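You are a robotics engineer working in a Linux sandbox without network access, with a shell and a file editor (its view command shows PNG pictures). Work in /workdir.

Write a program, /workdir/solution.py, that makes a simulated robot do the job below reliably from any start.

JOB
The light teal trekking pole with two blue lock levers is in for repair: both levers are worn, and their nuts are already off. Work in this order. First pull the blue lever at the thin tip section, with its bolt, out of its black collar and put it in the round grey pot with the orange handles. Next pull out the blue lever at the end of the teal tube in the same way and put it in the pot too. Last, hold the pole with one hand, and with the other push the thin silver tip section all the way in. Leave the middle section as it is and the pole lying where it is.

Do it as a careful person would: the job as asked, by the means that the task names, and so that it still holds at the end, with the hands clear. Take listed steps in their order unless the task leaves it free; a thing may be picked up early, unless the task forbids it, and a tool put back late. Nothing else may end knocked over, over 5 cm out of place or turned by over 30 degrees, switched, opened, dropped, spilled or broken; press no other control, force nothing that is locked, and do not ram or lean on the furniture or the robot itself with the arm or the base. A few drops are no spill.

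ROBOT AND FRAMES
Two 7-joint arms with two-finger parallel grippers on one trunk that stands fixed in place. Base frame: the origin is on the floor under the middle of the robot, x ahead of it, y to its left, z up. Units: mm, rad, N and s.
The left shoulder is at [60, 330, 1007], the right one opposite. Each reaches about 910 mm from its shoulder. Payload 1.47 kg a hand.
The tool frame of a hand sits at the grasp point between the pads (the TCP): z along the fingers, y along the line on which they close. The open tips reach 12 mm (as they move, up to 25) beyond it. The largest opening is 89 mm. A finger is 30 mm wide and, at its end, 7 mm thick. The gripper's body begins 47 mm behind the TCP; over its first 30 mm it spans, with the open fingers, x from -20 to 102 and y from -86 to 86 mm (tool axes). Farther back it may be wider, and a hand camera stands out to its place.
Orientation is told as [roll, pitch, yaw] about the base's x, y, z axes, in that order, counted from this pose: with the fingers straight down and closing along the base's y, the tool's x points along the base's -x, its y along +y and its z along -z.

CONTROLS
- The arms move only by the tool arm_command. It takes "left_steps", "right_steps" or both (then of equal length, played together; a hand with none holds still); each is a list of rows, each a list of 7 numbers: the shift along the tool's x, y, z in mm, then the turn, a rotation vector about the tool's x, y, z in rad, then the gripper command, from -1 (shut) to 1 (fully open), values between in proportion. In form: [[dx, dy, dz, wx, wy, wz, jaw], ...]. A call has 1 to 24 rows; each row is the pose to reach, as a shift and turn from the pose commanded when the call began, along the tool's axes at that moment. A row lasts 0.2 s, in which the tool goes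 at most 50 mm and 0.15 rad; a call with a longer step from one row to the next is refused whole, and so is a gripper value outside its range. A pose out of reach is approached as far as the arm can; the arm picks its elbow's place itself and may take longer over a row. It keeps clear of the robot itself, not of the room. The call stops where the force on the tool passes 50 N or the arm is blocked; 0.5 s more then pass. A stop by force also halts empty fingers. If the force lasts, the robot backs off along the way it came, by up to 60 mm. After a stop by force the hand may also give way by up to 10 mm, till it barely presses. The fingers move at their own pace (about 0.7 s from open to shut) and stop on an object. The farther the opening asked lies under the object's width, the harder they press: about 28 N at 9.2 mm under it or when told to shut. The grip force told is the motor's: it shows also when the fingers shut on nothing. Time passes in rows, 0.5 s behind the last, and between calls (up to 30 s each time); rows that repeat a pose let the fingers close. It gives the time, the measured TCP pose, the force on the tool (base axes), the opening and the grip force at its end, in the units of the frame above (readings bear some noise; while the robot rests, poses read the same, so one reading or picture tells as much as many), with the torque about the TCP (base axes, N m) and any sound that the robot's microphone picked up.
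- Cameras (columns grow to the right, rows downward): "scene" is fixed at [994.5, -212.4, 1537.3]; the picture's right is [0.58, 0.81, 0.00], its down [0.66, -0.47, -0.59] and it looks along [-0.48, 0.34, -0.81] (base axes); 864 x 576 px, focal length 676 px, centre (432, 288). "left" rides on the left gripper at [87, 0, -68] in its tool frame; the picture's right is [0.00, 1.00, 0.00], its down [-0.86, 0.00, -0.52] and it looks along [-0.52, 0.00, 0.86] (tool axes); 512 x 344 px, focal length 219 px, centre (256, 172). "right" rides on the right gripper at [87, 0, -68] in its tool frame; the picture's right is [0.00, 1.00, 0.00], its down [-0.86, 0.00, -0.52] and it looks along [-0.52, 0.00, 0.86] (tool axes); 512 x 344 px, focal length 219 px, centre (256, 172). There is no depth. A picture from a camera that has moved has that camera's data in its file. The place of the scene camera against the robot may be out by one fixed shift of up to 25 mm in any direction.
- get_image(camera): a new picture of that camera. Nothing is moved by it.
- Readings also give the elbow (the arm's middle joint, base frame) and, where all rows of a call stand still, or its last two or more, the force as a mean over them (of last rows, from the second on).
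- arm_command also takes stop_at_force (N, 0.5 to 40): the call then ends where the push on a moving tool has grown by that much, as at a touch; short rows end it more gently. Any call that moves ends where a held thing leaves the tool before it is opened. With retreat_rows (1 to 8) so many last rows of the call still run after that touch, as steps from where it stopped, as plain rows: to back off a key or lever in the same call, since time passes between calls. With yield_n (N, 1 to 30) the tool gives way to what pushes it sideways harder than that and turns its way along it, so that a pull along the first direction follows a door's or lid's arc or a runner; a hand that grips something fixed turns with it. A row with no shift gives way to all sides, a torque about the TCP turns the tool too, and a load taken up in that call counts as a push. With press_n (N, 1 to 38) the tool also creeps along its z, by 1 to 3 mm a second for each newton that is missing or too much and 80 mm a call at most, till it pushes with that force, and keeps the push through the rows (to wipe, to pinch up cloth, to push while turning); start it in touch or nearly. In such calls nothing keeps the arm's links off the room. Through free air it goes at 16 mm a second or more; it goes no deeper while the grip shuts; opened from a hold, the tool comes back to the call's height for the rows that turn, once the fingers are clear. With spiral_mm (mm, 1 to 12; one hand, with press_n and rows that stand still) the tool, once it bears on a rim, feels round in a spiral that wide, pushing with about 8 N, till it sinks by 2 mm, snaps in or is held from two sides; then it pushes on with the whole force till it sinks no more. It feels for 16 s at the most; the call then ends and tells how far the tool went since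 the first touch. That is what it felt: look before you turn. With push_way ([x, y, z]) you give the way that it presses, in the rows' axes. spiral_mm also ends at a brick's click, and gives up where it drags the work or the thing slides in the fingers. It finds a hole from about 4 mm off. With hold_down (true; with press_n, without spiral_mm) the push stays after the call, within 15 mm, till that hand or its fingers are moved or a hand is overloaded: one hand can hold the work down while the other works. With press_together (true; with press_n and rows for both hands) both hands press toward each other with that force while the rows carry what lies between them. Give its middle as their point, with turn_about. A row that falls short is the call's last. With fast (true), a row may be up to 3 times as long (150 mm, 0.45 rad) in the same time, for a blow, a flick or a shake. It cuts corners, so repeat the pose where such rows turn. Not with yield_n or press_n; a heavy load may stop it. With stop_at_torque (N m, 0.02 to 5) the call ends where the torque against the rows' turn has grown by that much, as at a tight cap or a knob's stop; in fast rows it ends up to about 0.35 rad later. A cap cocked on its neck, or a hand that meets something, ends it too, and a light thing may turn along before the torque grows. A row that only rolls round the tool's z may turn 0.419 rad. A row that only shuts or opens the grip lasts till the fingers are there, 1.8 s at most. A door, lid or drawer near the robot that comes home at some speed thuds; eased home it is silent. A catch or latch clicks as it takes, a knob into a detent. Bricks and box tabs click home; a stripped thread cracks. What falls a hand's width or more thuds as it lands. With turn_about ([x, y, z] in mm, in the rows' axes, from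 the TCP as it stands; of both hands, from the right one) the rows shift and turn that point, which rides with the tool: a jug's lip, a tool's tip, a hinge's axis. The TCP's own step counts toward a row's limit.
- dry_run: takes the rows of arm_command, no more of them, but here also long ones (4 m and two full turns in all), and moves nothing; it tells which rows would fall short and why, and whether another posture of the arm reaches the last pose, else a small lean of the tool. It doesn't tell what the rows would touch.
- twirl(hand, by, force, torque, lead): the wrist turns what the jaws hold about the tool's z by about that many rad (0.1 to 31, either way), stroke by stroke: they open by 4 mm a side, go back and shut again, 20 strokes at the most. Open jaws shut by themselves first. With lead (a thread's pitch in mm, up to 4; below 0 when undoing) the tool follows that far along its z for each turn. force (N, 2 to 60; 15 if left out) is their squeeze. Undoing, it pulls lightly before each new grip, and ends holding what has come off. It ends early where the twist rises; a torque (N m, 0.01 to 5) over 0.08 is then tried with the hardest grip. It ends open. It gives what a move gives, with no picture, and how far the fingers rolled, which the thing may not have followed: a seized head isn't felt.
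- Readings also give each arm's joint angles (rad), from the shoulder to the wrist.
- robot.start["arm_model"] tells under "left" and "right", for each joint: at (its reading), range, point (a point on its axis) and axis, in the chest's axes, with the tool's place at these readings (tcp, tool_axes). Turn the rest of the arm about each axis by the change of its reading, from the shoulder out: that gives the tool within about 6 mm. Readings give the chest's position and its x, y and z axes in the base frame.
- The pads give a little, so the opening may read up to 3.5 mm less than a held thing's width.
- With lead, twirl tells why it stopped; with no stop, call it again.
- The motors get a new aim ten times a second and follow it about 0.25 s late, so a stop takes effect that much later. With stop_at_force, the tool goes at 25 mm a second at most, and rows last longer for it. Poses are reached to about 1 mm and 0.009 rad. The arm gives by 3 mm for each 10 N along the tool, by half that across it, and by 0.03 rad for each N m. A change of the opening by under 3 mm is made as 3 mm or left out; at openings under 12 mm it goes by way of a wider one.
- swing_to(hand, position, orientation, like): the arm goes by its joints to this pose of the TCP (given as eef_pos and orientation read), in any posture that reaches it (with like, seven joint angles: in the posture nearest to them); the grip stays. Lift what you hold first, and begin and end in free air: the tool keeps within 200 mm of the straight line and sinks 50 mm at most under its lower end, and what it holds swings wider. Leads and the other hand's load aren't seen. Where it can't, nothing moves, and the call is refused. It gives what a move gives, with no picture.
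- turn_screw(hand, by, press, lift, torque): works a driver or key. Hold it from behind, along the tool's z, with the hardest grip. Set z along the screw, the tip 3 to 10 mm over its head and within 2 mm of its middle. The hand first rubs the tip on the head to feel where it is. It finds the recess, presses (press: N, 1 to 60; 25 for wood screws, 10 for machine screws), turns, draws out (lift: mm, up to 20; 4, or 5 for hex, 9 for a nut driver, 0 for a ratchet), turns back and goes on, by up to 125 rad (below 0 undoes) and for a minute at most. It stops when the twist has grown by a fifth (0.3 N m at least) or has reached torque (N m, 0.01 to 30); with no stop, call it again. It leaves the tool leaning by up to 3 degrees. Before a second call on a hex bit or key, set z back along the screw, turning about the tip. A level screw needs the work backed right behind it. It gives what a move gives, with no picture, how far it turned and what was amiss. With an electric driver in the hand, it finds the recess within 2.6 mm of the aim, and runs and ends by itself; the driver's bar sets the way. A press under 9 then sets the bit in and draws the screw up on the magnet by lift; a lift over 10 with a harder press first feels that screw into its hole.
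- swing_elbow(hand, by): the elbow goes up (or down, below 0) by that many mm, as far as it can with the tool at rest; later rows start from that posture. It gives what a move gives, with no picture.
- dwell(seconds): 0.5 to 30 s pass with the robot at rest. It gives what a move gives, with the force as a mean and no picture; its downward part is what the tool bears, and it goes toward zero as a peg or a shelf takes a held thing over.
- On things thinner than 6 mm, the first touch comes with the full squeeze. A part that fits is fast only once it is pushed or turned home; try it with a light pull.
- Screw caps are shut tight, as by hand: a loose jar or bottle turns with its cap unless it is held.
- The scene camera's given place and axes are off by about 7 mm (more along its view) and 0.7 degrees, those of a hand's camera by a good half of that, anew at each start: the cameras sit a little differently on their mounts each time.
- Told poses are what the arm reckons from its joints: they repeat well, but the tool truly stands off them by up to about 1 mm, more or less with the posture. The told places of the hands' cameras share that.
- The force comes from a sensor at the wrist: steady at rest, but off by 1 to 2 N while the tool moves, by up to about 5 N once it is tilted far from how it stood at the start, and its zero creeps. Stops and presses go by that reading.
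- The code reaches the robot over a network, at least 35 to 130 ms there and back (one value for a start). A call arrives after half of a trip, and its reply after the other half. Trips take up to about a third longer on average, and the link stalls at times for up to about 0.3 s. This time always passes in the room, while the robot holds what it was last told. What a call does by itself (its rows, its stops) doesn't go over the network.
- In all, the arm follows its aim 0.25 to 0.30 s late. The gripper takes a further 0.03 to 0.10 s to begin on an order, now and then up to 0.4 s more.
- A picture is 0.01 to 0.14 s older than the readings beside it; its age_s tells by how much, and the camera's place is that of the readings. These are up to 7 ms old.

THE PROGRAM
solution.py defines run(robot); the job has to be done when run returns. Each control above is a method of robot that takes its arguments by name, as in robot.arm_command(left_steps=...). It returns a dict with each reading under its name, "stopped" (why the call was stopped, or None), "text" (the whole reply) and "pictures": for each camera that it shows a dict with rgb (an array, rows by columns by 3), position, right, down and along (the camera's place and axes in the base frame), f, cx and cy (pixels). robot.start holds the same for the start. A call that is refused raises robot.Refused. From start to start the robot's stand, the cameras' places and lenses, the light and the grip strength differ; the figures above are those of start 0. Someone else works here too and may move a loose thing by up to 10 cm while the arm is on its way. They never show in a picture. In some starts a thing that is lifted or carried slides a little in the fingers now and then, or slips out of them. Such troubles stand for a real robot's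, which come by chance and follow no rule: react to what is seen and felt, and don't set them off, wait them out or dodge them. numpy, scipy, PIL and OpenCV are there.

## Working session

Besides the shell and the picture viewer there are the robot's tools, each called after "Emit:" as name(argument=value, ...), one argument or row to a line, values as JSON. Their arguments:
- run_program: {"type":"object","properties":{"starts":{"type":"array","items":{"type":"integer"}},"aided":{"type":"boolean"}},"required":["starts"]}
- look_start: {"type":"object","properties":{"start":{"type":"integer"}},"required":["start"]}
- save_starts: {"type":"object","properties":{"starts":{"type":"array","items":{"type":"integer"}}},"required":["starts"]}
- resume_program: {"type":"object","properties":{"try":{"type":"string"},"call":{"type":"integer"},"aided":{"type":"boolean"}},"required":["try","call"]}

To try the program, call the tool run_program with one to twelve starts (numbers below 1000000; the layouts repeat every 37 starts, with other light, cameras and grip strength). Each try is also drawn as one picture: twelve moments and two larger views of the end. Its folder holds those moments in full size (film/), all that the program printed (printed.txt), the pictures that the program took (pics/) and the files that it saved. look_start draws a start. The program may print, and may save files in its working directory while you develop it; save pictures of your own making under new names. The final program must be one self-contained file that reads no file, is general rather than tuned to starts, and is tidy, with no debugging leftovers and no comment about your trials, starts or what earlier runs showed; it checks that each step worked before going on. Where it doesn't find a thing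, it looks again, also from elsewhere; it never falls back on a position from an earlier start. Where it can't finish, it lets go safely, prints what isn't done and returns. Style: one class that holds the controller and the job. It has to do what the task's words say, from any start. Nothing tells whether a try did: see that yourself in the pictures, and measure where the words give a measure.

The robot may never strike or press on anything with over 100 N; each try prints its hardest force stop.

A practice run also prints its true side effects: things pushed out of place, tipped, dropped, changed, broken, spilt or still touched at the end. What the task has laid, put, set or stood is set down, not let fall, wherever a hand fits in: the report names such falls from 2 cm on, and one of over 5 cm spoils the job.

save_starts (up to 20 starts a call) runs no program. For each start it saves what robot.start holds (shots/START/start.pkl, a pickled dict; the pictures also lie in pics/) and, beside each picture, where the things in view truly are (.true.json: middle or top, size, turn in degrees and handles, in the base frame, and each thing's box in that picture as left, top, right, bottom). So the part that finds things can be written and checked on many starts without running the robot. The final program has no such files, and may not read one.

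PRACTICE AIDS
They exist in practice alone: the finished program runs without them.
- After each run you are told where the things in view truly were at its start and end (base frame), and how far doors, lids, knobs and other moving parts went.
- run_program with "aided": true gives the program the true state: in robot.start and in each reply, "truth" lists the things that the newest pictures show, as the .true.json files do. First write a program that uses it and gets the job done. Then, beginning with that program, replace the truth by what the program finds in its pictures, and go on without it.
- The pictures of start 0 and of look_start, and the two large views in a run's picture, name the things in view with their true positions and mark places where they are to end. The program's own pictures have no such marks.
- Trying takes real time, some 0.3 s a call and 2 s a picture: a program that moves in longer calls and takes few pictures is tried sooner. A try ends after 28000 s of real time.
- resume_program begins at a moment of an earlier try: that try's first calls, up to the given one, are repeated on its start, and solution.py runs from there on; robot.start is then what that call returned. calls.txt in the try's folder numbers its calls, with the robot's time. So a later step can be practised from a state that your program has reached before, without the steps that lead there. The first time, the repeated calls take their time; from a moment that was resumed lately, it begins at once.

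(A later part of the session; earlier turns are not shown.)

Emit:
run_program(
  starts=[47,48,50],
)

```text
start 47: the program ran to its end; ended at 323 s after 163 calls; force stops 0; side effects: none; picture: runs/013_start47/film.png
truly, at the start (base frame, mm): pole twelve middle section middle [670.0, 115.0, 722.0], slid to 80.0 (shut 0.0, open 340.0); worn lower lock lever middle [653.0, -63.0, 728.0], turned -90.0 degrees; camping pot middle [525.0, 31.0, 730.0], turned -90.0 degrees; number twelve trekking pole middle [667.0, 297.0, 729.0], turned -90.0 degrees; pole twelve lower section middle [670.0, -60.0, 721.0], slid to 150.0 (shut 0.0, open 330.0); pole twelve worn lower lever handle middle [649.0, -64.0, 741.0], turned to 110.0 degrees (shut 0.0, open 110.0); white spare lever handle middle [511.0, -8.0, 722.0], turned to 110.0 degrees (shut 0.0, open 110.0); white spare lever middle [515.0, 5.0, 722.0], turned -79.0 degrees; wrist strap middle [787.0, -155.0, 715.0]; bare lock bolt middle [547.0, 38.0, 732.0], turned -90.0 degrees; pole twelve lower thumb nut middle [495.0, 10.0, 714.0], turned -90.0 degrees; lock collar middle [559.0, 44.0, 725.0], turned -90.0 degrees; pole twelve worn upper lever handle middle [649.0, 57.0, 742.0], turned to 110.0 degrees (shut 0.0, open 110.0); wrist strap middle [824.0, -245.0, 716.0]; pole twelve upper thumb nut middle [485.0, 35.0, 714.0], turned -90.0 degrees; wrist strap middle [826.0, -86.0, 716.0]
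truly, at the end (base frame, mm): pole twelve middle section middle [669.0, 116.0, 722.0], slid to 79.3 (shut 0.0, open 340.0); worn lower lock lever middle [536.0, 12.0, 717.0], turned 50.0 degrees; camping pot middle [525.0, 31.0, 730.0], turned -90.0 degrees; number twelve trekking pole middle [662.0, 297.0, 729.0], turned -89.0 degrees; worn upper lock lever middle [541.0, -11.0, 719.0], turned -57.0 degrees; pole twelve lower section middle [669.0, 91.0, 722.0], slid to 0.0 (shut 0.0, open 330.0); outer pot handle middle [478.0, 97.0, 732.0], turned to 0.0 degrees (shut 0.0, open 115.0); inner pot handle middle [468.0, 79.0, 732.0], turned to 0.0 degrees (shut 0.0, open 115.0); wrist strap middle [662.0, 515.0, 724.0]; cam pad middle [522.0, 72.0, 714.0], turned -48.0 degrees; spare thumb nut middle [498.0, 49.0, 714.0], turned -68.0 degrees; bare lock bolt middle [546.0, 38.0, 732.0], turned -90.0 degrees; lock collar middle [558.0, 44.0, 725.0], turned -90.0 degrees; pole twelve upper thumb nut middle [485.0, 35.0, 714.0], turned -90.0 degrees; spares drawer middle [562.0, -275.0, 593.0], slid to 0.0 (shut 0.0, open 300.0); tool drawer middle [562.0, 262.0, 593.0], slid to 0.0 (shut 0.0, open 300.0)
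truly, parts that move: pole twelve middle section slides from 0 (shut) to 340 (open) mm: 80 at the start, 79.3 to 80 on the way, 79.3 at the end; pole twelve lower section slides from 0 (shut) to 330 (open) mm: 150 at the start, -0 to 150 on the way, 0 at the end; pole twelve worn lower lever handle turns from 0 (shut) to 110 (open) degrees: 110 at the start, 105.8 to 110 on the way, 105.8 at the end; white spare lever handle turns from 0 (shut) to 110 (open) degrees: 110 at the start, 110 to 110 on the way, 110 at the end; pole twelve worn upper lever handle turns from 0 (shut) to 110 (open) degrees: 110 at the start, 109.9 to 110 on the way, 109.9 at the end; outer pot handle turns from 0 (shut) to 115 (open) degrees: 0 at the start, 0 to 0 on the way, 0 at the end; inner pot handle turns from 0 (shut) to 115 (open) degrees: 0 at the start, 0 to 0 on the way, 0 at the end; spares drawer slides from 0 (shut) to 300 (open) mm: 0 at the start, 0 to 0 on the way, 0 at the end
** DROPPED at [609.5, -63.3, 819.7]
** DROPPED at [642.1, 57.5, 790.5]
Done: both levers are in the pot and the tip section is in.

start 48: the program ran to its end; ended at 346 s after 172 calls; force stops 0; side effects: none; picture: runs/013_start48/film.png
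truly, at the start (base frame, mm): pole twelve middle section middle [670.0, 15.0, 722.0], slid to 80.0 (shut 0.0, open 340.0); camping pot middle [525.0, -69.0, 730.0], turned -90.0 degrees; number twelve trekking pole middle [667.0, 197.0, 729.0], turned -90.0 degrees; pole twelve lower section middle [670.0, -160.0, 721.0], slid to 150.0 (shut 0.0, open 330.0); pole twelve worn lower lever handle middle [649.0, -164.0, 741.0], turned to 110.0 degrees (shut 0.0, open 110.0); outer pot handle middle [478.0, -3.0, 732.0], turned to 0.0 degrees (shut 0.0, open 115.0); inner pot handle middle [468.0, -21.0, 732.0], turned to 0.0 degrees (shut 0.0, open 115.0); white spare lever handle middle [511.0, -108.0, 722.0], turned to 110.0 degrees (shut 0.0, open 110.0); white spare lever middle [515.0, -95.0, 722.0], turned -79.0 degrees; bare lock bolt middle [547.0, -62.0, 732.0], turned -90.0 degrees; cam pad middle [522.0, -28.0, 714.0], turned -48.0 degrees; pole twelve lower thumb nut middle [495.0, -90.0, 714.0], turned -90.0 degrees; spare thumb nut middle [498.0, -51.0, 714.0], turned -68.0 degrees; lock collar middle [559.0, -56.0, 725.0], turned -90.0 degrees; pole twelve upper thumb nut middle [485.0, -65.0, 714.0], turned -90.0 degrees; pole twelve worn upper lever handle middle [649.0, -43.0, 742.0], turned to 110.0 degrees (shut 0.0, open 110.0)
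truly, at the end (base frame, mm): pole twelve middle section middle [671.0, 15.0, 722.0], slid to 80.4 (shut 0.0, open 340.0); worn lower lock lever middle [539.0, -86.0, 715.0], turned 36.0 degrees; camping pot middle [525.0, -69.0, 730.0], turned -90.0 degrees; number twelve trekking pole middle [667.0, 198.0, 729.0], turned -90.0 degrees; worn upper lock lever middle [520.0, -52.0, 719.0], turned 168.0 degrees; pole twelve lower section middle [671.0, -10.0, 722.0], slid to 0.0 (shut 0.0, open 330.0); wrist strap middle [670.0, 415.0, 724.0]; white spare lever handle middle [511.0, -108.0, 722.0], turned to 110.0 degrees (shut 0.0, open 110.0); white spare lever middle [515.0, -95.0, 722.0], turned -79.0 degrees; pole twelve lower thumb nut middle [495.0, -90.0, 714.0], turned -90.0 degrees; pole twelve worn lower lever handle middle [547.0, -97.0, 715.0], turned to 94.6 degrees (shut 0.0, open 110.0); bare lock bolt middle [547.0, -62.0, 732.0], turned -93.0 degrees; pole twelve upper thumb nut middle [485.0, -65.0, 714.0], turned -90.0 degrees; spare thumb nut middle [498.0, -51.0, 714.0], turned -68.0 degrees; lock collar middle [560.0, -56.0, 725.0], turned -93.0 degrees; pole twelve worn upper lever handle middle [523.0, -39.0, 719.0], turned to 109.9 degrees (shut 0.0, open 110.0)
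truly, parts that move: pole twelve middle section slides from 0 (shut) to 340 (open) mm: 80 at the start, 80 to 80.4 on the way, 80.4 at the end; pole twelve lower section slides from 0 (shut) to 330 (open) mm: 150 at the start, -0 to 150 on the way, 0 at the end; pole twelve worn lower lever handle turns from 0 (shut) to 110 (open) degrees: 110 at the start, 94.6 to 110 on the way, 94.6 at the end; outer pot handle turns from 0 (shut) to 115 (open) degrees: 0 at the start, 0 to 0 on the way, 0 at the end; inner pot handle turns from 0 (shut) to 115 (open) degrees: 0 at the start, 0 to 0 on the way, 0 at the end; white spare lever handle turns from 0 (shut) to 110 (open) degrees: 110 at the start, 110 to 110 on the way, 110 at the end; pole twelve worn upper lever handle turns from 0 (shut) to 110 (open) degrees: 110 at the start, 109.8 to 110 on the way, 109.9 at the end; spares drawer slides from 0 (shut) to 300 (open) mm: 0 at the start, 0 to 0 on the way, 0 at the end
** DROPPED at [642.8, -164.4, 791.3]
** DROPPED at [642.4, -44.1, 820.1]
Done: both levers are in the pot and the tip section is in.

start 50: the program ran to its end; ended at 302 s after 154 calls; force stops 0; side effects: none; picture: runs/013_start50/film.png
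truly, at the start (base frame, mm): pole twelve middle section middle [620.0, 65.0, 722.0], slid to 80.0 (shut 0.0, open 340.0); camping pot middle [475.0, -19.0, 730.0], turned -90.0 degrees; number twelve trekking pole middle [617.0, 247.0, 729.0], turned -90.0 degrees; pole twelve lower section middle [620.0, -110.0, 721.0], slid to 150.0 (shut 0.0, open 330.0); white spare lever handle middle [461.0, -58.0, 722.0], turned to 110.0 degrees (shut 0.0, open 110.0); pole twelve worn lower lever handle middle [599.0, -114.0, 741.0], turned to 110.0 degrees (shut 0.0, open 110.0); bare lock bolt middle [497.0, -12.0, 732.0], turned -90.0 degrees; pole twelve lower thumb nut middle [445.0, -40.0, 714.0], turned -90.0 degrees; pole twelve upper thumb nut middle [435.0, -15.0, 714.0], turned -90.0 degrees; lock collar middle [509.0, -6.0, 725.0], turned -90.0 degrees; outer pot handle middle [428.0, 47.0, 732.0], turned to 0.0 degrees (shut 0.0, open 115.0); inner pot handle middle [418.0, 29.0, 732.0], turned to 0.0 degrees (shut 0.0, open 115.0); spare thumb nut middle [448.0, -1.0, 714.0], turned -68.0 degrees; cam pad middle [472.0, 22.0, 714.0], turned -48.0 degrees; pole twelve worn upper lever handle middle [599.0, 7.0, 742.0], turned to 110.0 degrees (shut 0.0, open 110.0)
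truly, at the end (base frame, mm): pole twelve middle section middle [620.0, 65.0, 722.0], slid to 80.6 (shut 0.0, open 340.0); worn lower lock lever middle [488.0, -35.0, 718.0], turned -143.0 degrees; camping pot middle [475.0, -19.0, 730.0], turned -90.0 degrees; number twelve trekking pole middle [620.0, 248.0, 729.0], turned -91.0 degrees; worn upper lock lever middle [469.0, -35.0, 717.0], turned -119.0 degrees; pole twelve lower section middle [620.0, 40.0, 722.0], slid to 0.0 (shut 0.0, open 330.0); wrist strap middle [627.0, 465.0, 724.0]; outer pot handle middle [428.0, 47.0, 732.0], turned to 0.0 degrees (shut 0.0, open 115.0); white spare lever handle middle [449.0, -53.0, 719.0], turned to 110.0 degrees (shut 0.0, open 110.0); spares drawer middle [512.0, -325.0, 593.0], slid to 0.0 (shut 0.0, open 300.0); white spare lever middle [455.0, -40.0, 718.0], turned -29.0 degrees; pole twelve worn lower lever handle middle [496.0, -46.0, 717.0], turned to 109.8 degrees (shut 0.0, open 110.0); pole twelve worn upper lever handle middle [480.0, -41.0, 720.0], turned to 109.8 degrees (shut 0.0, open 110.0); inner pot handle middle [418.0, 29.0, 732.0], turned to 0.0 degrees (shut 0.0, open 115.0); pole twelve lower thumb nut middle [445.0, -40.0, 714.0], turned -90.0 degrees; wrist strap middle [737.0, -205.0, 715.0]
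truly, parts that move: pole twelve middle section slides from 0 (shut) to 340 (open) mm: 80 at the start, 80 to 80.6 on the way, 80.6 at the end; pole twelve lower section slides from 0 (shut) to 330 (open) mm: 150 at the start, -0 to 150 on the way, 0 at the end; white spare lever handle turns from 0 (shut) to 110 (open) degrees: 110 at the start, 110 to 110 on the way, 110 at the end; pole twelve worn lower lever handle turns from 0 (shut) to 110 (open) degrees: 110 at the start, 109.8 to 110 on the way, 109.8 at the end; outer pot handle turns from 0 (shut) to 115 (open) degrees: 0 at the start, 0 to 0 on the way, 0 at the end; inner pot handle turns from 0 (shut) to 115 (open) degrees: 0 at the start, 0 to 0 on the way, 0 at the end; pole twelve worn upper lever handle turns from 0 (shut) to 110 (open) degrees: 110 at the start, 109.8 to 110 on the way, 109.8 at the end; spares drawer slides from 0 (shut) to 300 (open) mm: 0 at the start, 0 to 0 on the way, 0 at the end
** DROPPED at [558.1, -115.4, 819.4]
** DROPPED at [590.1, 5.6, 791.0]
The right hand falls short of [622.  64. 855.].
Done: both levers are in the pot and the tip section is in.
```

```bash
cd /workdir && wc -l dev/main.py && cat dev/mk.sh && sed -n 1,330p dev/main.py
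```

```text
889 dev/main.py
#!/bin/bash
# mk.sh [hookfile]: solution.py = main + logging wrapper ; mk.sh final: plain
cd /workdir
if [ "$1" = final ]; then cp dev/main.py solution.py; else
python3 - "$1" <<'PY'
import sys
w=open('dev/wrap.py').read()
if sys.argv[1]: w=w.replace('#HOOKS#',open(sys.argv[1]).read())
open('solution.py','w').write(open('dev/main.py').read()+w)
PY
fi
python3 -m py_compile solution.py
"""Pull two worn lock levers off a trekking pole, put them in the pot, push the tip section in.

Lengths are in mm and forces in N. The hand on the side of the pole's handle is the holder,
the other one the worker. Places on the pole are given as the distance from the end of the
teal tube toward the tip.
"""
from itertools import combinations, product

import cv2
import numpy as np
from scipy import ndimage
from scipy.spatial.transform import Rotation

AHEAD, LEFT, UP = np.eye(3)
HANDS = ("left", "right")

# The robot.
FINGERS_DOWN = np.diag([-1.0, 1.0, -1.0])   # tool axes at orientation zero
FULL_OPENING = 89.0
FINGER_REACH = 24.5                         # tips beyond the TCP, up to half open
OPEN_FINGER_REACH = 12.0                    # and fully open
FINGER_HALF_WIDTH = 15.0
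FINGER_THICKNESS = 7.0
WRIST_BACK, WRIST_ASIDE = 247.0, 76.0       # the wrist's centre, from the TCP
EASY_STRETCH = 622.0                        # shoulder to wrist, elbow still bent
VIEW_SPOT = np.array([34.0, 0.0, 125.0])    # tool point that the camera sees clear of the fingers

# The things. Heights are above the bench.
AXIS_HEIGHT = 14.0
TUBE_WIDTH, MIDDLE_WIDTH, FERRULE_WIDTH = 18.0, 16.0, 11.0
TUBE_LENGTH = 230.0
COLLAR_FACE = 14.0                          # from a lever to the tip-side face of its collar
HOME_LENGTH = 90.0                          # what sticks out of the collar with the tip section in
HUB_HEIGHT, BLADE_HEIGHT = 29.0, 41.0
POT_RADIUS, POT_HEIGHT, POT_FLOOR = 76.0, 44.0, 4.0

# The way of working.
TRAVEL_HEIGHT = 112.0                       # TCP height at which all things are cleared
TUBE_HOLD = -140.0
POLE_PITCH, LEVER_PITCH, LAYING_PITCH = np.radians([30.0, -15.0, 25.0])
TRIES = 4


class PoleRepair:
    """The controller, the picture reading and the job."""

    def __init__(self, robot):
        self.robot = robot
        self.reading = robot.start
        self.aim = {hand: self.pose(hand) for hand in HANDS}
        self.opening = {hand: FULL_OPENING for hand in HANDS}
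        self.camera_shift = {hand: np.zeros(3) for hand in HANDS}
        self.holder, self.worker = HANDS
        self.bench = None       # height of the bench top
        self.origin = None      # end of the teal tube
        self.tipward = None     # direction of the pole
        self.seats = {}         # place of each lever along the pole
        self.seated = {}        # how far beside the axis each lever stands, while in its collar
        self.pot = None         # middle of the pot's floor
        self.blue_in_pot = 0.0  # area of the levers seen in the pot
        self.carrying = False

    # ------------------------------------------------------------------ the job

    def run(self):
        steps = [
            ("finding the pole and the pot", self.survey),
            ("the tip section's lever into the pot", lambda: self.remove_lever("lower")),
            ("the teal tube's lever into the pot", lambda: self.remove_lever("upper")),
            ("pushing the tip section in", self.push_tip_in),
        ]
        for done, (_, step) in enumerate(steps):
            try:
                step()
            except (RuntimeError, self.robot.Refused) as trouble:
                self.withdraw()
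                print(f"Stopped: {trouble}. Not done:", "; ".join(name for name, _ in steps[done:]))
                return
        self.withdraw()
        print("Done: both levers are in the pot and the tip section is in.")

    def survey(self):
        """Find the pole and the pot from afar, then true up both hand cameras."""
        for reach, spread, height, pitch in ((490, 170, 1000, -12), (450, 260, 1070, -22),
                                             (540, 130, 1080, 0)):
            for hand, side in zip(HANDS, (1, -1)):
                self.move(hand, np.array([reach, side * spread, height]),
                          self.axes(AHEAD, np.radians(pitch)), FULL_OPENING)
            views = [self.look(camera) for camera in (*HANDS, "scene")]
            if self.find_pole(views) and any(self.find_pot(view) for view in views):
                break
        else:
            raise RuntimeError("the pole with two blue levers and the pot were not both seen")
        self.holder, self.worker = HANDS if self.tipward @ LEFT < 0 else HANDS[::-1]
        self.calibrate(self.worker, [(290, 175), (350, 160), (240, 200)])
        self.calibrate(self.holder, [(-230, 175), (-290, 160), (-180, 200)])

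    def remove_lever(self, name):
        """Bring one lever from its collar into the pot, and fetch it if it is lost on the way."""
        worker = self.worker
        for _ in range(3 * TRIES):
            if name in self.seated and self.opening[self.holder] > 0:
                self.hold_pole(TUBE_HOLD, TUBE_WIDTH)
            standing = name in self.seated and self.sight_lever(name)
            if standing:
                self.pull_lever(name)
            elif not self.fetch_stray_lever(name):
                if self.pot_has_gained_lever():
                    break
                raise RuntimeError(f"the {name} lever is nowhere to be seen")
            if self.carrying and self.lay_in_pot(standing):
                if self.pot_has_gained_lever() or self.find_stray_lever(name) is None:
                    break
        else:
            raise RuntimeError(f"the {name} lever did not get into the pot")
        if self.worker != worker:
            self.swap_hands()

    def push_tip_in(self):
        """Hold the middle section, so that it takes the push, and slide the tip section home."""
        hand = self.worker
        self.release(self.holder)
        end = self.collar() + 240
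        self.travel(hand, self.on_pole(end - 15, TRAVEL_HEIGHT), self.astride(hand, end), 60)
        self.hold_pole((self.seats["lower"] + self.seats["upper"]) / 2 - 14, MIDDLE_WIDTH)
        end = self.sight_tip(end)
        for _ in range(TRIES):
            ferrule = end - 36
            gripped = self.grip_at(hand, self.on_pole(ferrule, AXIS_HEIGHT), self.astride(hand, ferrule), 40)
            at_stop = (gripped is not None and abs(gripped - FERRULE_WIDTH) < 4
                       and self.slide_to_stop(end - self.collar() - HOME_LENGTH))
            self.release(hand)
            end = self.sight_tip(self.collar() + HOME_LENGTH if at_stop else end)
            if at_stop and end - self.collar() < HOME_LENGTH + 6:
                return
        raise RuntimeError("the tip section does not go all the way in")

    def withdraw(self):
        """Set down what is carried, let go and lift both hands clear."""
        if self.bench is None:
            return
        try:
            if self.carrying:
                spot = self.on_pole(self.seats["lower"] + 120, TRAVEL_HEIGHT) - 70 * self.forward()
                self.travel(self.worker, spot, self.axes(self.forward(), 0))
                self.touch_down(self.worker, spot[2] - TRAVEL_HEIGHT + 15)
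        except (RuntimeError, self.robot.Refused) as trouble:
            print(f"The lever could not be set down beside the pole: {trouble}.")
        for hand in (self.worker, self.holder):
            self.release(hand)
        for hand in (self.worker, self.holder):
            self.park(hand)

    def park(self, hand):
        """Let go and take a hand back to its own side, high over the bench."""
        self.release(hand)
        spot = self.at_height(self.shoulder(hand) + 400 * AHEAD, 260)
        if np.linalg.norm(self.aim[hand][0] - spot) > 20:
            self.move(hand, (self.aim[hand][0] + spot) / 2)
            self.move(hand, spot, self.axes(AHEAD, 0), FULL_OPENING)

    def swap_hands(self):
        self.park(self.worker)
        self.holder, self.worker = self.worker, self.holder

    # ------------------------------------------------------------------ handling the pole

    def forward(self):
        """The level direction across the pole, away from the robot."""
        across = np.cross(UP, self.tipward)
        return across if across @ AHEAD > 0 else -across

    def on_pole(self, place, height):
        """The point over a place on the pole, at a height above the bench."""
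        return self.at_height(self.origin + place * self.tipward, height)

    def at_height(self, point, height):
        return np.array([point[0], point[1], self.bench + height])

    def collar(self):
        """The place where the tip section comes out of its collar."""
        return self.seats["lower"] + COLLAR_FACE

    def lever_position(self, name):
        return self.on_pole(self.seats[name], BLADE_HEIGHT) + self.seated[name] * self.forward()

    def hold_pole(self, place, width):
        """Grip the pole with the holder, and check by the width that it is the right section."""
        hand, opening = self.holder, 48
        for _ in range(2 * TRIES):
            spot = self.on_pole(place, TRAVEL_HEIGHT)
            self.travel(hand, spot, self.astride(hand, place), opening)
            self.sight_pole(hand)
            if np.linalg.norm(self.on_pole(place, TRAVEL_HEIGHT) - spot) > 6:
                continue
            axes = self.astride(hand, place)
            gripped = self.grip_at(hand, self.on_pole(place, AXIS_HEIGHT), axes, opening)
            if gripped is not None and abs(gripped - width) < 1.5:
                self.bench = self.aim[hand][0][2] - self.finger_depth(axes, opening) - 2
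                return
            self.release(hand)
        raise RuntimeError("the pole could not be gripped")

    def astride(self, hand, place):
        """Tool axes for gripping the pole, rolled toward the robot as far as the arm's reach needs."""
        upright = self.axes(self.tipward if hand == self.worker else -self.tipward, POLE_PITCH)
        for lean in np.radians(np.arange(0, 31, 2.5)):
            axes = Rotation.from_rotvec(lean * np.cross(self.forward(), UP)).as_matrix() @ upright
            if self.reaches(hand, self.on_pole(place, 28), axes):
                break
        return axes

    def sight_pole(self, hand):
        """Bring the pole's position up to date, from farther off if need be."""
        if self.track_pole(self.look(hand)):
            return
        self.travel(hand, self.on_pole(TUBE_HOLD / 2, 250) - 60 * self.forward(),
                    self.axes(-self.tipward, POLE_PITCH))
        if not any(self.track_pole(self.look(camera)) for camera in (hand, "scene")):
            raise RuntimeError("the pole is out of sight")

    def sight_tip(self, expected):
        """Hover over the end of the tip section and return its place."""
        hand = self.worker
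        for _ in range(TRIES):
            self.travel(hand, self.on_pole(expected - 15, TRAVEL_HEIGHT), self.astride(hand, expected), 60)
            view = self.look(hand)
            end = self.trace_tip(view, expected)
            if end is not None and abs(end - expected) < 30:
                self.track_collar(view)
                return end
            expected = expected + 50 if end is None else end
        raise RuntimeError("the end of the tip section was not seen")

    def slide_to_stop(self, expected):
        """Push the gripped tip section inward till the force tells of its end stop."""
        hand, way = self.worker, -self.tipward
        start = self.aim[hand][0]
        rest = self.force(hand) @ way
        self.move(hand, start + max(expected - 15, 0) * way, step=5, stop_at_force=20)
        sliding = min(rest - self.force(hand) @ way, 15)
        while (self.aim[hand][0] - start) @ way < expected + 35:
            self.move(hand, self.aim[hand][0] + 3 * way, step=3, contact=True)
            if min(self.width(hand), self.width(self.holder)) < 4:
                return False
            if rest - self.force(hand) @ way > sliding + 5:
                self.move(hand, self.aim[hand][0] - 8 * way, step=3, contact=True)
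                return True
        return False

    # ------------------------------------------------------------------ handling the levers

    def sight_lever(self, name):
        """Tell whether a lever stands in its collar, and note where.

        One that lies on the bench seems to shift between the view from high up and the close one.
        """
        for aside in (0, 40, -40):
            first = self.locate_lever(name, TRAVEL_HEIGHT + 120, aside)
            if first is None:
                continue
            self.seats[name], self.seated[name], seat = *first, self.seats[name]
            second = self.locate_lever(name, TRAVEL_HEIGHT)
            if second is not None and second[1] > first[1] - 9:
                self.seats[name], self.seated[name] = second
                return True
            self.seats[name] = seat
        del self.seated[name]
        return False

    def locate_lever(self, name, height, aside=0):
        """Hover over a lever's collar and give the place and offset of the lever seen there."""
        spot = self.on_pole(self.seats[name] + aside, height) - 25 * self.forward()
        self.travel(self.worker, spot, self.axes(self.forward(), LEVER_PITCH), 45)
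        view = self.look(self.worker)
        self.track_pole(view)
        return next((lever for lever in self.standing_levers(view)
                     if abs(lever[0] - self.seats[name]) < 30), None)

    def pull_lever(self, name):
        """Take the lever by its edges, down to the hub, and draw its bolt straight up."""
        hand = self.worker
        axes = self.axes(self.forward(), LEVER_PITCH)
        grip = self.at_height(self.lever_position(name), HUB_HEIGHT) - FINGER_REACH * axes[:, 2]
        self.move(hand, grip + 40 * UP, axes)
        if not self.move(hand, grip, step=4, stop_at_force=4):
            self.release(hand)
            return
        self.carrying = 15 < self.close(hand) < 24
        if self.carrying:
            self.carrying = self.move(hand, grip + 30 * UP, step=3, stop_at_force=35) and self.width(hand) > 2.5
        if self.carrying:
            del self.seated[name]
            self.carry(self.at_height(grip, TRAVEL_HEIGHT), axes)
        if not self.carrying:
            self.release(hand)

    def carry(self, position, axes):
        """Move the worker with a lever in it; tell whether the lever is still there."""
        hand = self.worker
        for _ in range(2):
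            arrived = self.move(hand, position, axes, step=20)
            self.carrying = self.width(hand) > 2.5
            if arrived or not self.carrying:
                return self.carrying
        raise RuntimeError("the hand with the lever is blocked")

    def lay_in_pot(self, standing):
        """Lower the lever onto a clear part of the pot's floor and let go once it touches."""
        hand = self.worker
        doubted = None
        for _ in range(TRIES):
            view = self.sight_pot()
            if not (self.carrying and self.carry(*self.clear_spot(view, standing))):
                break
            seen = self.pot
            stays = ((doubted is not None and np.linalg.norm(seen - doubted) < 6)
                     or (self.find_pot(self.look(hand), near=seen) and np.linalg.norm(self.pot - seen) < 10))
            self.pot = doubted = seen
            if stays:
                self.touch_down(hand, self.pot[2] + 15)
                self.carrying = self.width(hand) > 2.5
                break
        else:
            raise RuntimeError("the pot does not stay under the hand")
        laid = self.carrying
        self.release(hand, slack=7)
        return laid

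    def look_at(self, point, back=0):
```

```bash
cd /workdir && sed -n 330,640p dev/main.py
```

```text
    def look_at(self, point, back=0):
        """Bring the worker's camera over a point, as upright as its reach allows, and look."""
        hand = self.worker
        for pitch in np.radians([10, 0, -10, -20, -30]):
            axes = self.axes(AHEAD, pitch)
            spot = point - axes @ VIEW_SPOT - back * axes[:, 2]
            spot[2] = max(spot[2], self.bench + TRAVEL_HEIGHT)
            if self.reaches(hand, spot, axes):
                break
        if self.carrying:
            self.carry(spot, axes)
        else:
            self.travel(hand, spot, axes, 45)
        return self.look(hand)

    def sight_pot(self):
        """Hover so that the whole floor of the pot is in view, and return that view."""
        back = 0
        for _ in range(2 * TRIES):
            before, view = self.pot, self.look_at(self.pot, back)
            if self.find_pot(view, near=before):
                if back == 0 and np.linalg.norm(self.pot - before) < 12:
                    return view
                back = 0
            else:
                back = 0 if back and self.find_pot(self.look("scene")) else 130
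        raise RuntimeError("the pot is out of sight")

    def pot_has_gained_lever(self):
        view = self.sight_pot()
        area = sum(area for middle, area, _ in self.blue_patches(view, POT_FLOOR + 8)
                   if np.linalg.norm((middle - self.pot)[:2]) < POT_RADIUS)
        gained = area > self.blue_in_pot + 70
        self.blue_in_pot = max(area, self.blue_in_pot)
        return gained

    def find_stray_lever(self, name):
        """Search the bench round the collar and the pot; return a close view and the lever's points."""
        collar, pot = self.on_pole(self.seats[name], 0), self.at_height(self.pot, 0)
        between = (collar + pot) / 2
        for point, back in ((between, 110), (collar + 60 * self.tipward, 60), (collar - 40 * self.tipward, 90),
                            (pot - 90 * AHEAD, 110), (pot + 150 * self.tipward, 130)):
            view = self.look_at(point, back)
            points = self.stray_lever(view, between, 260)
            if points is not None:
                close_view = self.look_at(points.mean(axis=0) + 15 * AHEAD, 15)
                close_points = self.stray_lever(close_view, points.mean(axis=0), 40)
                return (view, points) if close_points is None else (close_view, close_points)
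        return None

    def fetch_stray_lever(self, name):
        """Pinch up a lever that lies on the bench, or first slide it into the open; False if none is seen."""
        stray = self.find_stray_lever(name)
        if stray is None:
            return False
        view, points = stray
        middle = points.mean(axis=0)
        self.park(self.holder)
        own, other = (np.linalg.norm(middle - self.shoulder(hand)) for hand in (self.worker, self.holder))
        if other < own - 30:
            self.swap_hands()
            return True

        room = self.room_around(view, middle)
        facings = self.facings(self.worker, -155, 25, 5)
        sides = np.cross(UP, facings)
        lows, highs = np.percentile((points - middle) @ sides.T, [0.5, 99.5], axis=0)
        widths = highs - lows
        for index in np.argsort(widths)[:np.sum(widths < widths.min() + 2)]:
            centre, opening = middle + (lows[index] + highs[index]) / 2 * sides[index], widths[index] + 11
            grip = self.fingertips_at(centre, facings[index])
            if grip and room(self.footprint(centre, facings[index], opening)).min() > 1:
                self.pinch_lever(*grip, opening)
                return True

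        presses = []
        for facing, shift in product(self.facings(self.worker, -100, 20, 10), (0, -9, 9)):
            grip = self.fingertips_at(middle + shift * facing, facing)
            needed = self.footprint(middle + shift * facing, facing, 0)
            if grip:
                presses.append((min(room(needed).min(), 5) - abs(shift) / 5 - 20 * grip[1][2, 2], grip, needed))
        if not presses:
            raise RuntimeError(f"the {name} lever lies out of reach")
        _, grip, needed = max(presses, key=lambda press: press[0])
        way = max(self.facings(self.worker, 0, 345, 15), key=lambda way: -5 * way @ AHEAD + sum(
            min(room(needed + length * way).min(), length / 2) for length in (6, 15, 30, 50)))
        self.slide_lever(*grip, 50 * way)
        return True

    def fingertips_at(self, point, facing):
        """The TCP's place and the most upright axes that bring the fingertips to a point, if any."""
        for pitch in np.radians([0, -10, 10, -20, 20, -30, 30]):
            axes = self.axes(facing, pitch)
            position = point - axes @ (-8 * np.sign(pitch), 0, FINGER_REACH)
            if self.reaches(self.worker, position, axes):
                return position, axes
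        return None

    @staticmethod
    def footprint(centre, facing, opening):
        """Points of the bench that the two fingers need free."""
        spots = np.array(list(product(np.linspace(-1, 1, 7) * FINGER_HALF_WIDTH, (-1, 1), (0, 1, 2))))
        asides = spots[:, 1] * (opening / 2 + spots[:, 2] * FINGER_THICKNESS)
        return centre + np.outer(spots[:, 0], facing) + np.outer(asides, np.cross(UP, facing))

    def pinch_lever(self, position, axes, opening):
        hand, over = self.worker, self.at_height(position, TRAVEL_HEIGHT)
        self.travel(hand, over, axes, opening)
        gripped = self.grip_at(hand, position, axes, opening, gap=0.5)
        self.carrying = gripped is not None and gripped > 2.5
        if not (self.carrying and self.carry(over, axes)):
            self.release(hand, slack=8)

    def slide_lever(self, position, axes, shift):
        """Press on the lever with the shut fingers and draw it along the bench."""
        hand = self.worker
        touching = self.bench + self.finger_depth(axes, 0)
        self.travel(hand, self.at_height(position, TRAVEL_HEIGHT), axes, 0)
        clear = self.move(hand, np.array([*position[:2], touching + 24]), step=5, stop_at_force=4)
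        if clear and self.touch_down(hand, touching + 1):
            self.move(hand, contact=True, press_n=5)
            self.move(hand, self.aim[hand][0] + shift, step=4, contact=True, press_n=5)
        self.move(hand, self.at_height(self.aim[hand][0], TRAVEL_HEIGHT), step=15)

    # ------------------------------------------------------------------ finding things

    def find_pole(self, views):
        """Place a level teal tube by two views; it is the pole if two levers stand beyond one end."""
        for first, second in combinations(views, 2):
            for one, other, order in product(self.teal_bars(first), self.teal_bars(second), (1, -1)):
                ends, gaps = zip(*(self.triangulate(first, a, second, b)
                                   for a, b in zip(one, other[::order])))
                span = ends[1] - ends[0]
                if max(gaps) > 30 or abs(span[2]) > 25 or abs(np.linalg.norm(span) - TUBE_LENGTH) > 35:
                    continue
                self.bench = (ends[0][2] + ends[1][2]) / 2 - AXIS_HEIGHT
                for (end, way), view in product(((ends[0], -span), (ends[1], span)), views):
                    self.origin, self.tipward = end, self.level(way)
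                    levers = self.standing_levers(view)
                    if len(levers) == 2:
                        for name, lever in zip(("upper", "lower"), levers):
                            self.seats[name], self.seated[name] = lever
                        return True
        self.bench = None
        return False

    def teal_bars(self, view):
        """The two end pixels of each long teal patch."""
        bars = []
        for pixels in self.patches(view["teal"] & view["free"], 80):
            middle, way = self.main_axis(pixels)
            along = (pixels - middle) @ way
            if np.ptp(along) ** 2 > 5 * len(pixels):
                bars.append([middle + t * way for t in (along.min(), along.max())])
        return bars

    def track_pole(self, view):
        """Update the pole's position from the teal tube's end and the pole's outline."""
        ways = Rotation.from_rotvec(np.outer(np.radians(np.arange(-40, 41)), UP)).apply(self.tipward)

        def outline(through, way):
            cover, free = self.cover(view, through, way, np.arange(-150, 220, 3.0), [-18, -4, 0, 4, 18])
            return (cover[:, 1:4].mean(axis=1) - cover[:, ::4].min(axis=1))[free[:, 2]].sum()

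        for pixels in self.patches(view["teal"] & view["free"], 150):
            points = self.on_plane(view, pixels, self.bench + AXIS_HEIGHT)
            middle = points.mean(axis=0)
            way = max(ways, key=lambda way: outline(middle, way))
            top = self.on_plane(view, pixels, self.bench + AXIS_HEIGHT + TUBE_WIDTH / 3)
            end = middle + np.percentile((top - middle) @ way, 99.5) * way
            width = 3.7 * np.std((points - middle) @ np.cross(UP, way))
            beyond = self.rectify(view, "free", end + 10 * way, way, [0], [0]).all()
            if (beyond and np.ptp(points @ way) > 25 and 12 < width < 32
                    and np.linalg.norm(end - self.origin) < 170):
                self.origin, self.tipward = end, self.level(way)
                self.align_pole(view, np.arange(-200.0, 280.0))
                return True
        return False

    def cover(self, view, start, way, places, across):
        """How surely something pale covers the bench on a grid, and which of its points are in view."""
        warmth, free = (self.rectify(view, layer, start, way, places, across) for layer in ("warmth", "free"))
        return np.clip(2.5 * (0.8 - warmth / view["bench_warmth"]), 0, 1), free

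    def align_pole(self, view, places):
        """Fit the pole's axis to its outline against the bench."""
        across = np.arange(-20, 20.1, 0.5)
        start = self.on_pole(0, AXIS_HEIGHT)
        cover, free = self.cover(view, start, self.tipward, places, across)
        width = 0.5 * cover.sum(axis=1)
        centre = (cover @ across) / (cover.sum(axis=1) + 1e-6)
        keep = free.all(axis=1) & (width > 4) & (width < 23)
        if keep.sum() > 40:
            for tolerance in (4, 2, 1):
                slope, offset = np.polyfit(places[keep], centre[keep], 1)
                error = abs(centre - offset - slope * places)
                keep &= error <= max(tolerance, np.median(error[keep]))
            side = np.cross(UP, self.tipward)
            self.origin = start + offset * side
            self.tipward = self.level(self.tipward + slope * side)

    def trace_tip(self, view, expected):
        """The place where the pole's outline ends, or None if it runs on out of view."""
        places = np.arange(self.seats["lower"] - 40, expected + 120)
        self.align_pole(view, places)
        across = np.arange(-15, 15.1, 0.5)
        core, flanks = abs(across) <= 3, abs(across) >= 10
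        warmth, light, free = (
            self.rectify(view, layer, self.on_pole(0, AXIS_HEIGHT - 1), self.tipward, places, across)
            for layer in ("warmth", "light", "free"))
        warmth /= view["bench_warmth"]
        paler, darker = (np.median(layer[:, flanks], axis=1) - layer[:, core].mean(axis=1)
                         for layer in (warmth, light))
        free = free.all(axis=1)
        there = free & ((paler > 0.2) | ((darker > 0.2) & (warmth[:, core].mean(axis=1) < 0.5)))
        there = ndimage.binary_opening(ndimage.binary_closing(there, np.ones(9)), np.ones(15))
        if not there.any():
            return expected - 80
        last = np.flatnonzero(there)[-1]
        return places[last] if free[last:last + 15].sum() == 15 else None

    def track_collar(self, view):
        """Update the place of the lower collar from where the pole's outline steps down."""
        places = self.collar() + np.arange(-45.0, 60)
        cover, free = self.cover(view, self.on_pole(0, AXIS_HEIGHT), self.tipward, places, np.arange(-20.0, 21))
        width = cover.sum(axis=1) * free.all(axis=1)
        for index in range(len(places) - 15, 8, -1):
            after = width[index + 1:index + 15]
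            if width[index - 8:index + 1].min() > 19 and 8 < after.min() and after.max() <= 19:
                self.seats["lower"] = places[index] - COLLAR_FACE
                return

    def standing_levers(self, view):
        """Place and offset of each blade that stands on the pole, from the teal tube outward."""
        levers = []
        for middle, area, points in self.blue_patches(view, BLADE_HEIGHT):
            place = np.percentile((points - self.origin) @ self.tipward, [1, 99]).mean()
            aside = (middle - self.origin) @ self.forward()
            if 0 < place < 380 and abs(aside) < 45 and 100 < area < 2500:
                levers.append((place, aside))
        return sorted(levers)

    def stray_lever(self, view, near, radius):
        """The points of a lever that lies neither in the pot nor in a collar."""
        def distance(ray, point):
            return np.linalg.norm(view["position"] + ray * (point - view["position"])[2] / ray[2] - point)

        for middle, area, points in self.blue_patches(view, 7):
            ray = middle - view["position"]
            if (70 < area < 1200 and np.linalg.norm(middle - near) < radius
                    and distance(ray, self.at_height(self.pot, POT_HEIGHT)) > POT_RADIUS - 4
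                    and all(distance(ray, self.lever_position(name)) > 22 for name in self.seated)):
                return points
        return None

    def room_around(self, view, lever):
        """A function that tells how far points near a lying lever are from all other things."""
        grid = np.arange(-110.0, 110.1)
        warmth, blue = (self.rectify(view, layer, lever, AHEAD, grid, grid) for layer in ("warmth", "blue"))
        x, y = np.meshgrid(grid, grid, indexing="ij")
        itself = ndimage.binary_dilation(blue & (np.hypot(x, y) < 24), iterations=4)
        things = ndimage.binary_opening((warmth < 0.35 * view["bench_warmth"]) & ~itself, np.ones((7, 7)))
        things |= np.hypot(x + lever[0] - self.pot[0], y + lever[1] - self.pot[1]) < POT_RADIUS + 1
        room = ndimage.distance_transform_edt(~things) - ndimage.distance_transform_edt(things)
        return lambda points: ndimage.map_coordinates(room, (points - lever)[:, :2].T - grid[0], order=1)

    def blue_patches(self, view, height):
        """Middle, area and points of each blue patch, taken to lie at a height above the bench."""
        found = []
        for pixels in self.patches(view["blue"] & view["free"], 10):
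            points = self.on_plane(view, pixels, self.bench + height)
            middle = points.mean(axis=0)
            ray = middle - view["position"]
            pixel_area = (ray @ view["along"]) ** 3 / (view["f"] ** 2 * -ray[2])
            found.append((middle, len(pixels) * pixel_area, points))
        return found

    def find_pot(self, view, near=None):
        """Match a grey disc in the plane of the rim; from afar it must show orange handles too."""
        cell, half = (3.0, 480) if near is None else (1.5, 240)
        centre = self.at_height(self.origin if near is None else near, POT_HEIGHT)
        grid = np.arange(-half, half + 1, cell)
        warmth, free, orange = (self.rectify(view, layer, centre, AHEAD, grid, grid)
                                for layer in ("warmth", "free", "orange"))
        grey = np.clip(5 * (0.45 - warmth / view["bench_warmth"]), -1, 1) * free
        steps = np.arange(-int(110 / cell), int(110 / cell) + 1) * cell
        radius = np.hypot(*np.meshgrid(steps, steps)) - POT_RADIUS

        def mean_over(layer, inner, outer):
            ring = ((radius > inner) & (radius <= outer)).astype(np.float32)
            return cv2.filter2D(layer.astype(np.float32), -1, ring / ring.sum(),
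                                borderType=cv2.BORDER_CONSTANT)

        score = (mean_over(grey, -12, 0) + mean_over(grey, -POT_RADIUS, -12) / 2
                 - mean_over(grey, 0, 12)) / 2.5
        if near is None:
            score[mean_over(orange & free, -5, 30) < 0.004] = 0
        row, column = np.unravel_index(score.argmax(), score.shape)
        if score[row, column] < max(0.22, 0.62 * mean_over(free, -12, 12)[row, column]):
            return False
        self.pot = self.at_height(centre + grid[row] * AHEAD + grid[column] * LEFT, POT_FLOOR)
        return True

    def clear_spot(self, view, standing):
        """The TCP's place and axes that keep the fingers and the lever farthest from the spare parts.

        A lever held standing is set on its bolt at a slant and lies down ahead of the fingers.
        """
        hand = self.worker
        grid = np.arange(-80.0, 80.1)
        light, blue = (self.rectify(view, layer, self.pot + 4 * UP, AHEAD, grid, grid)
```

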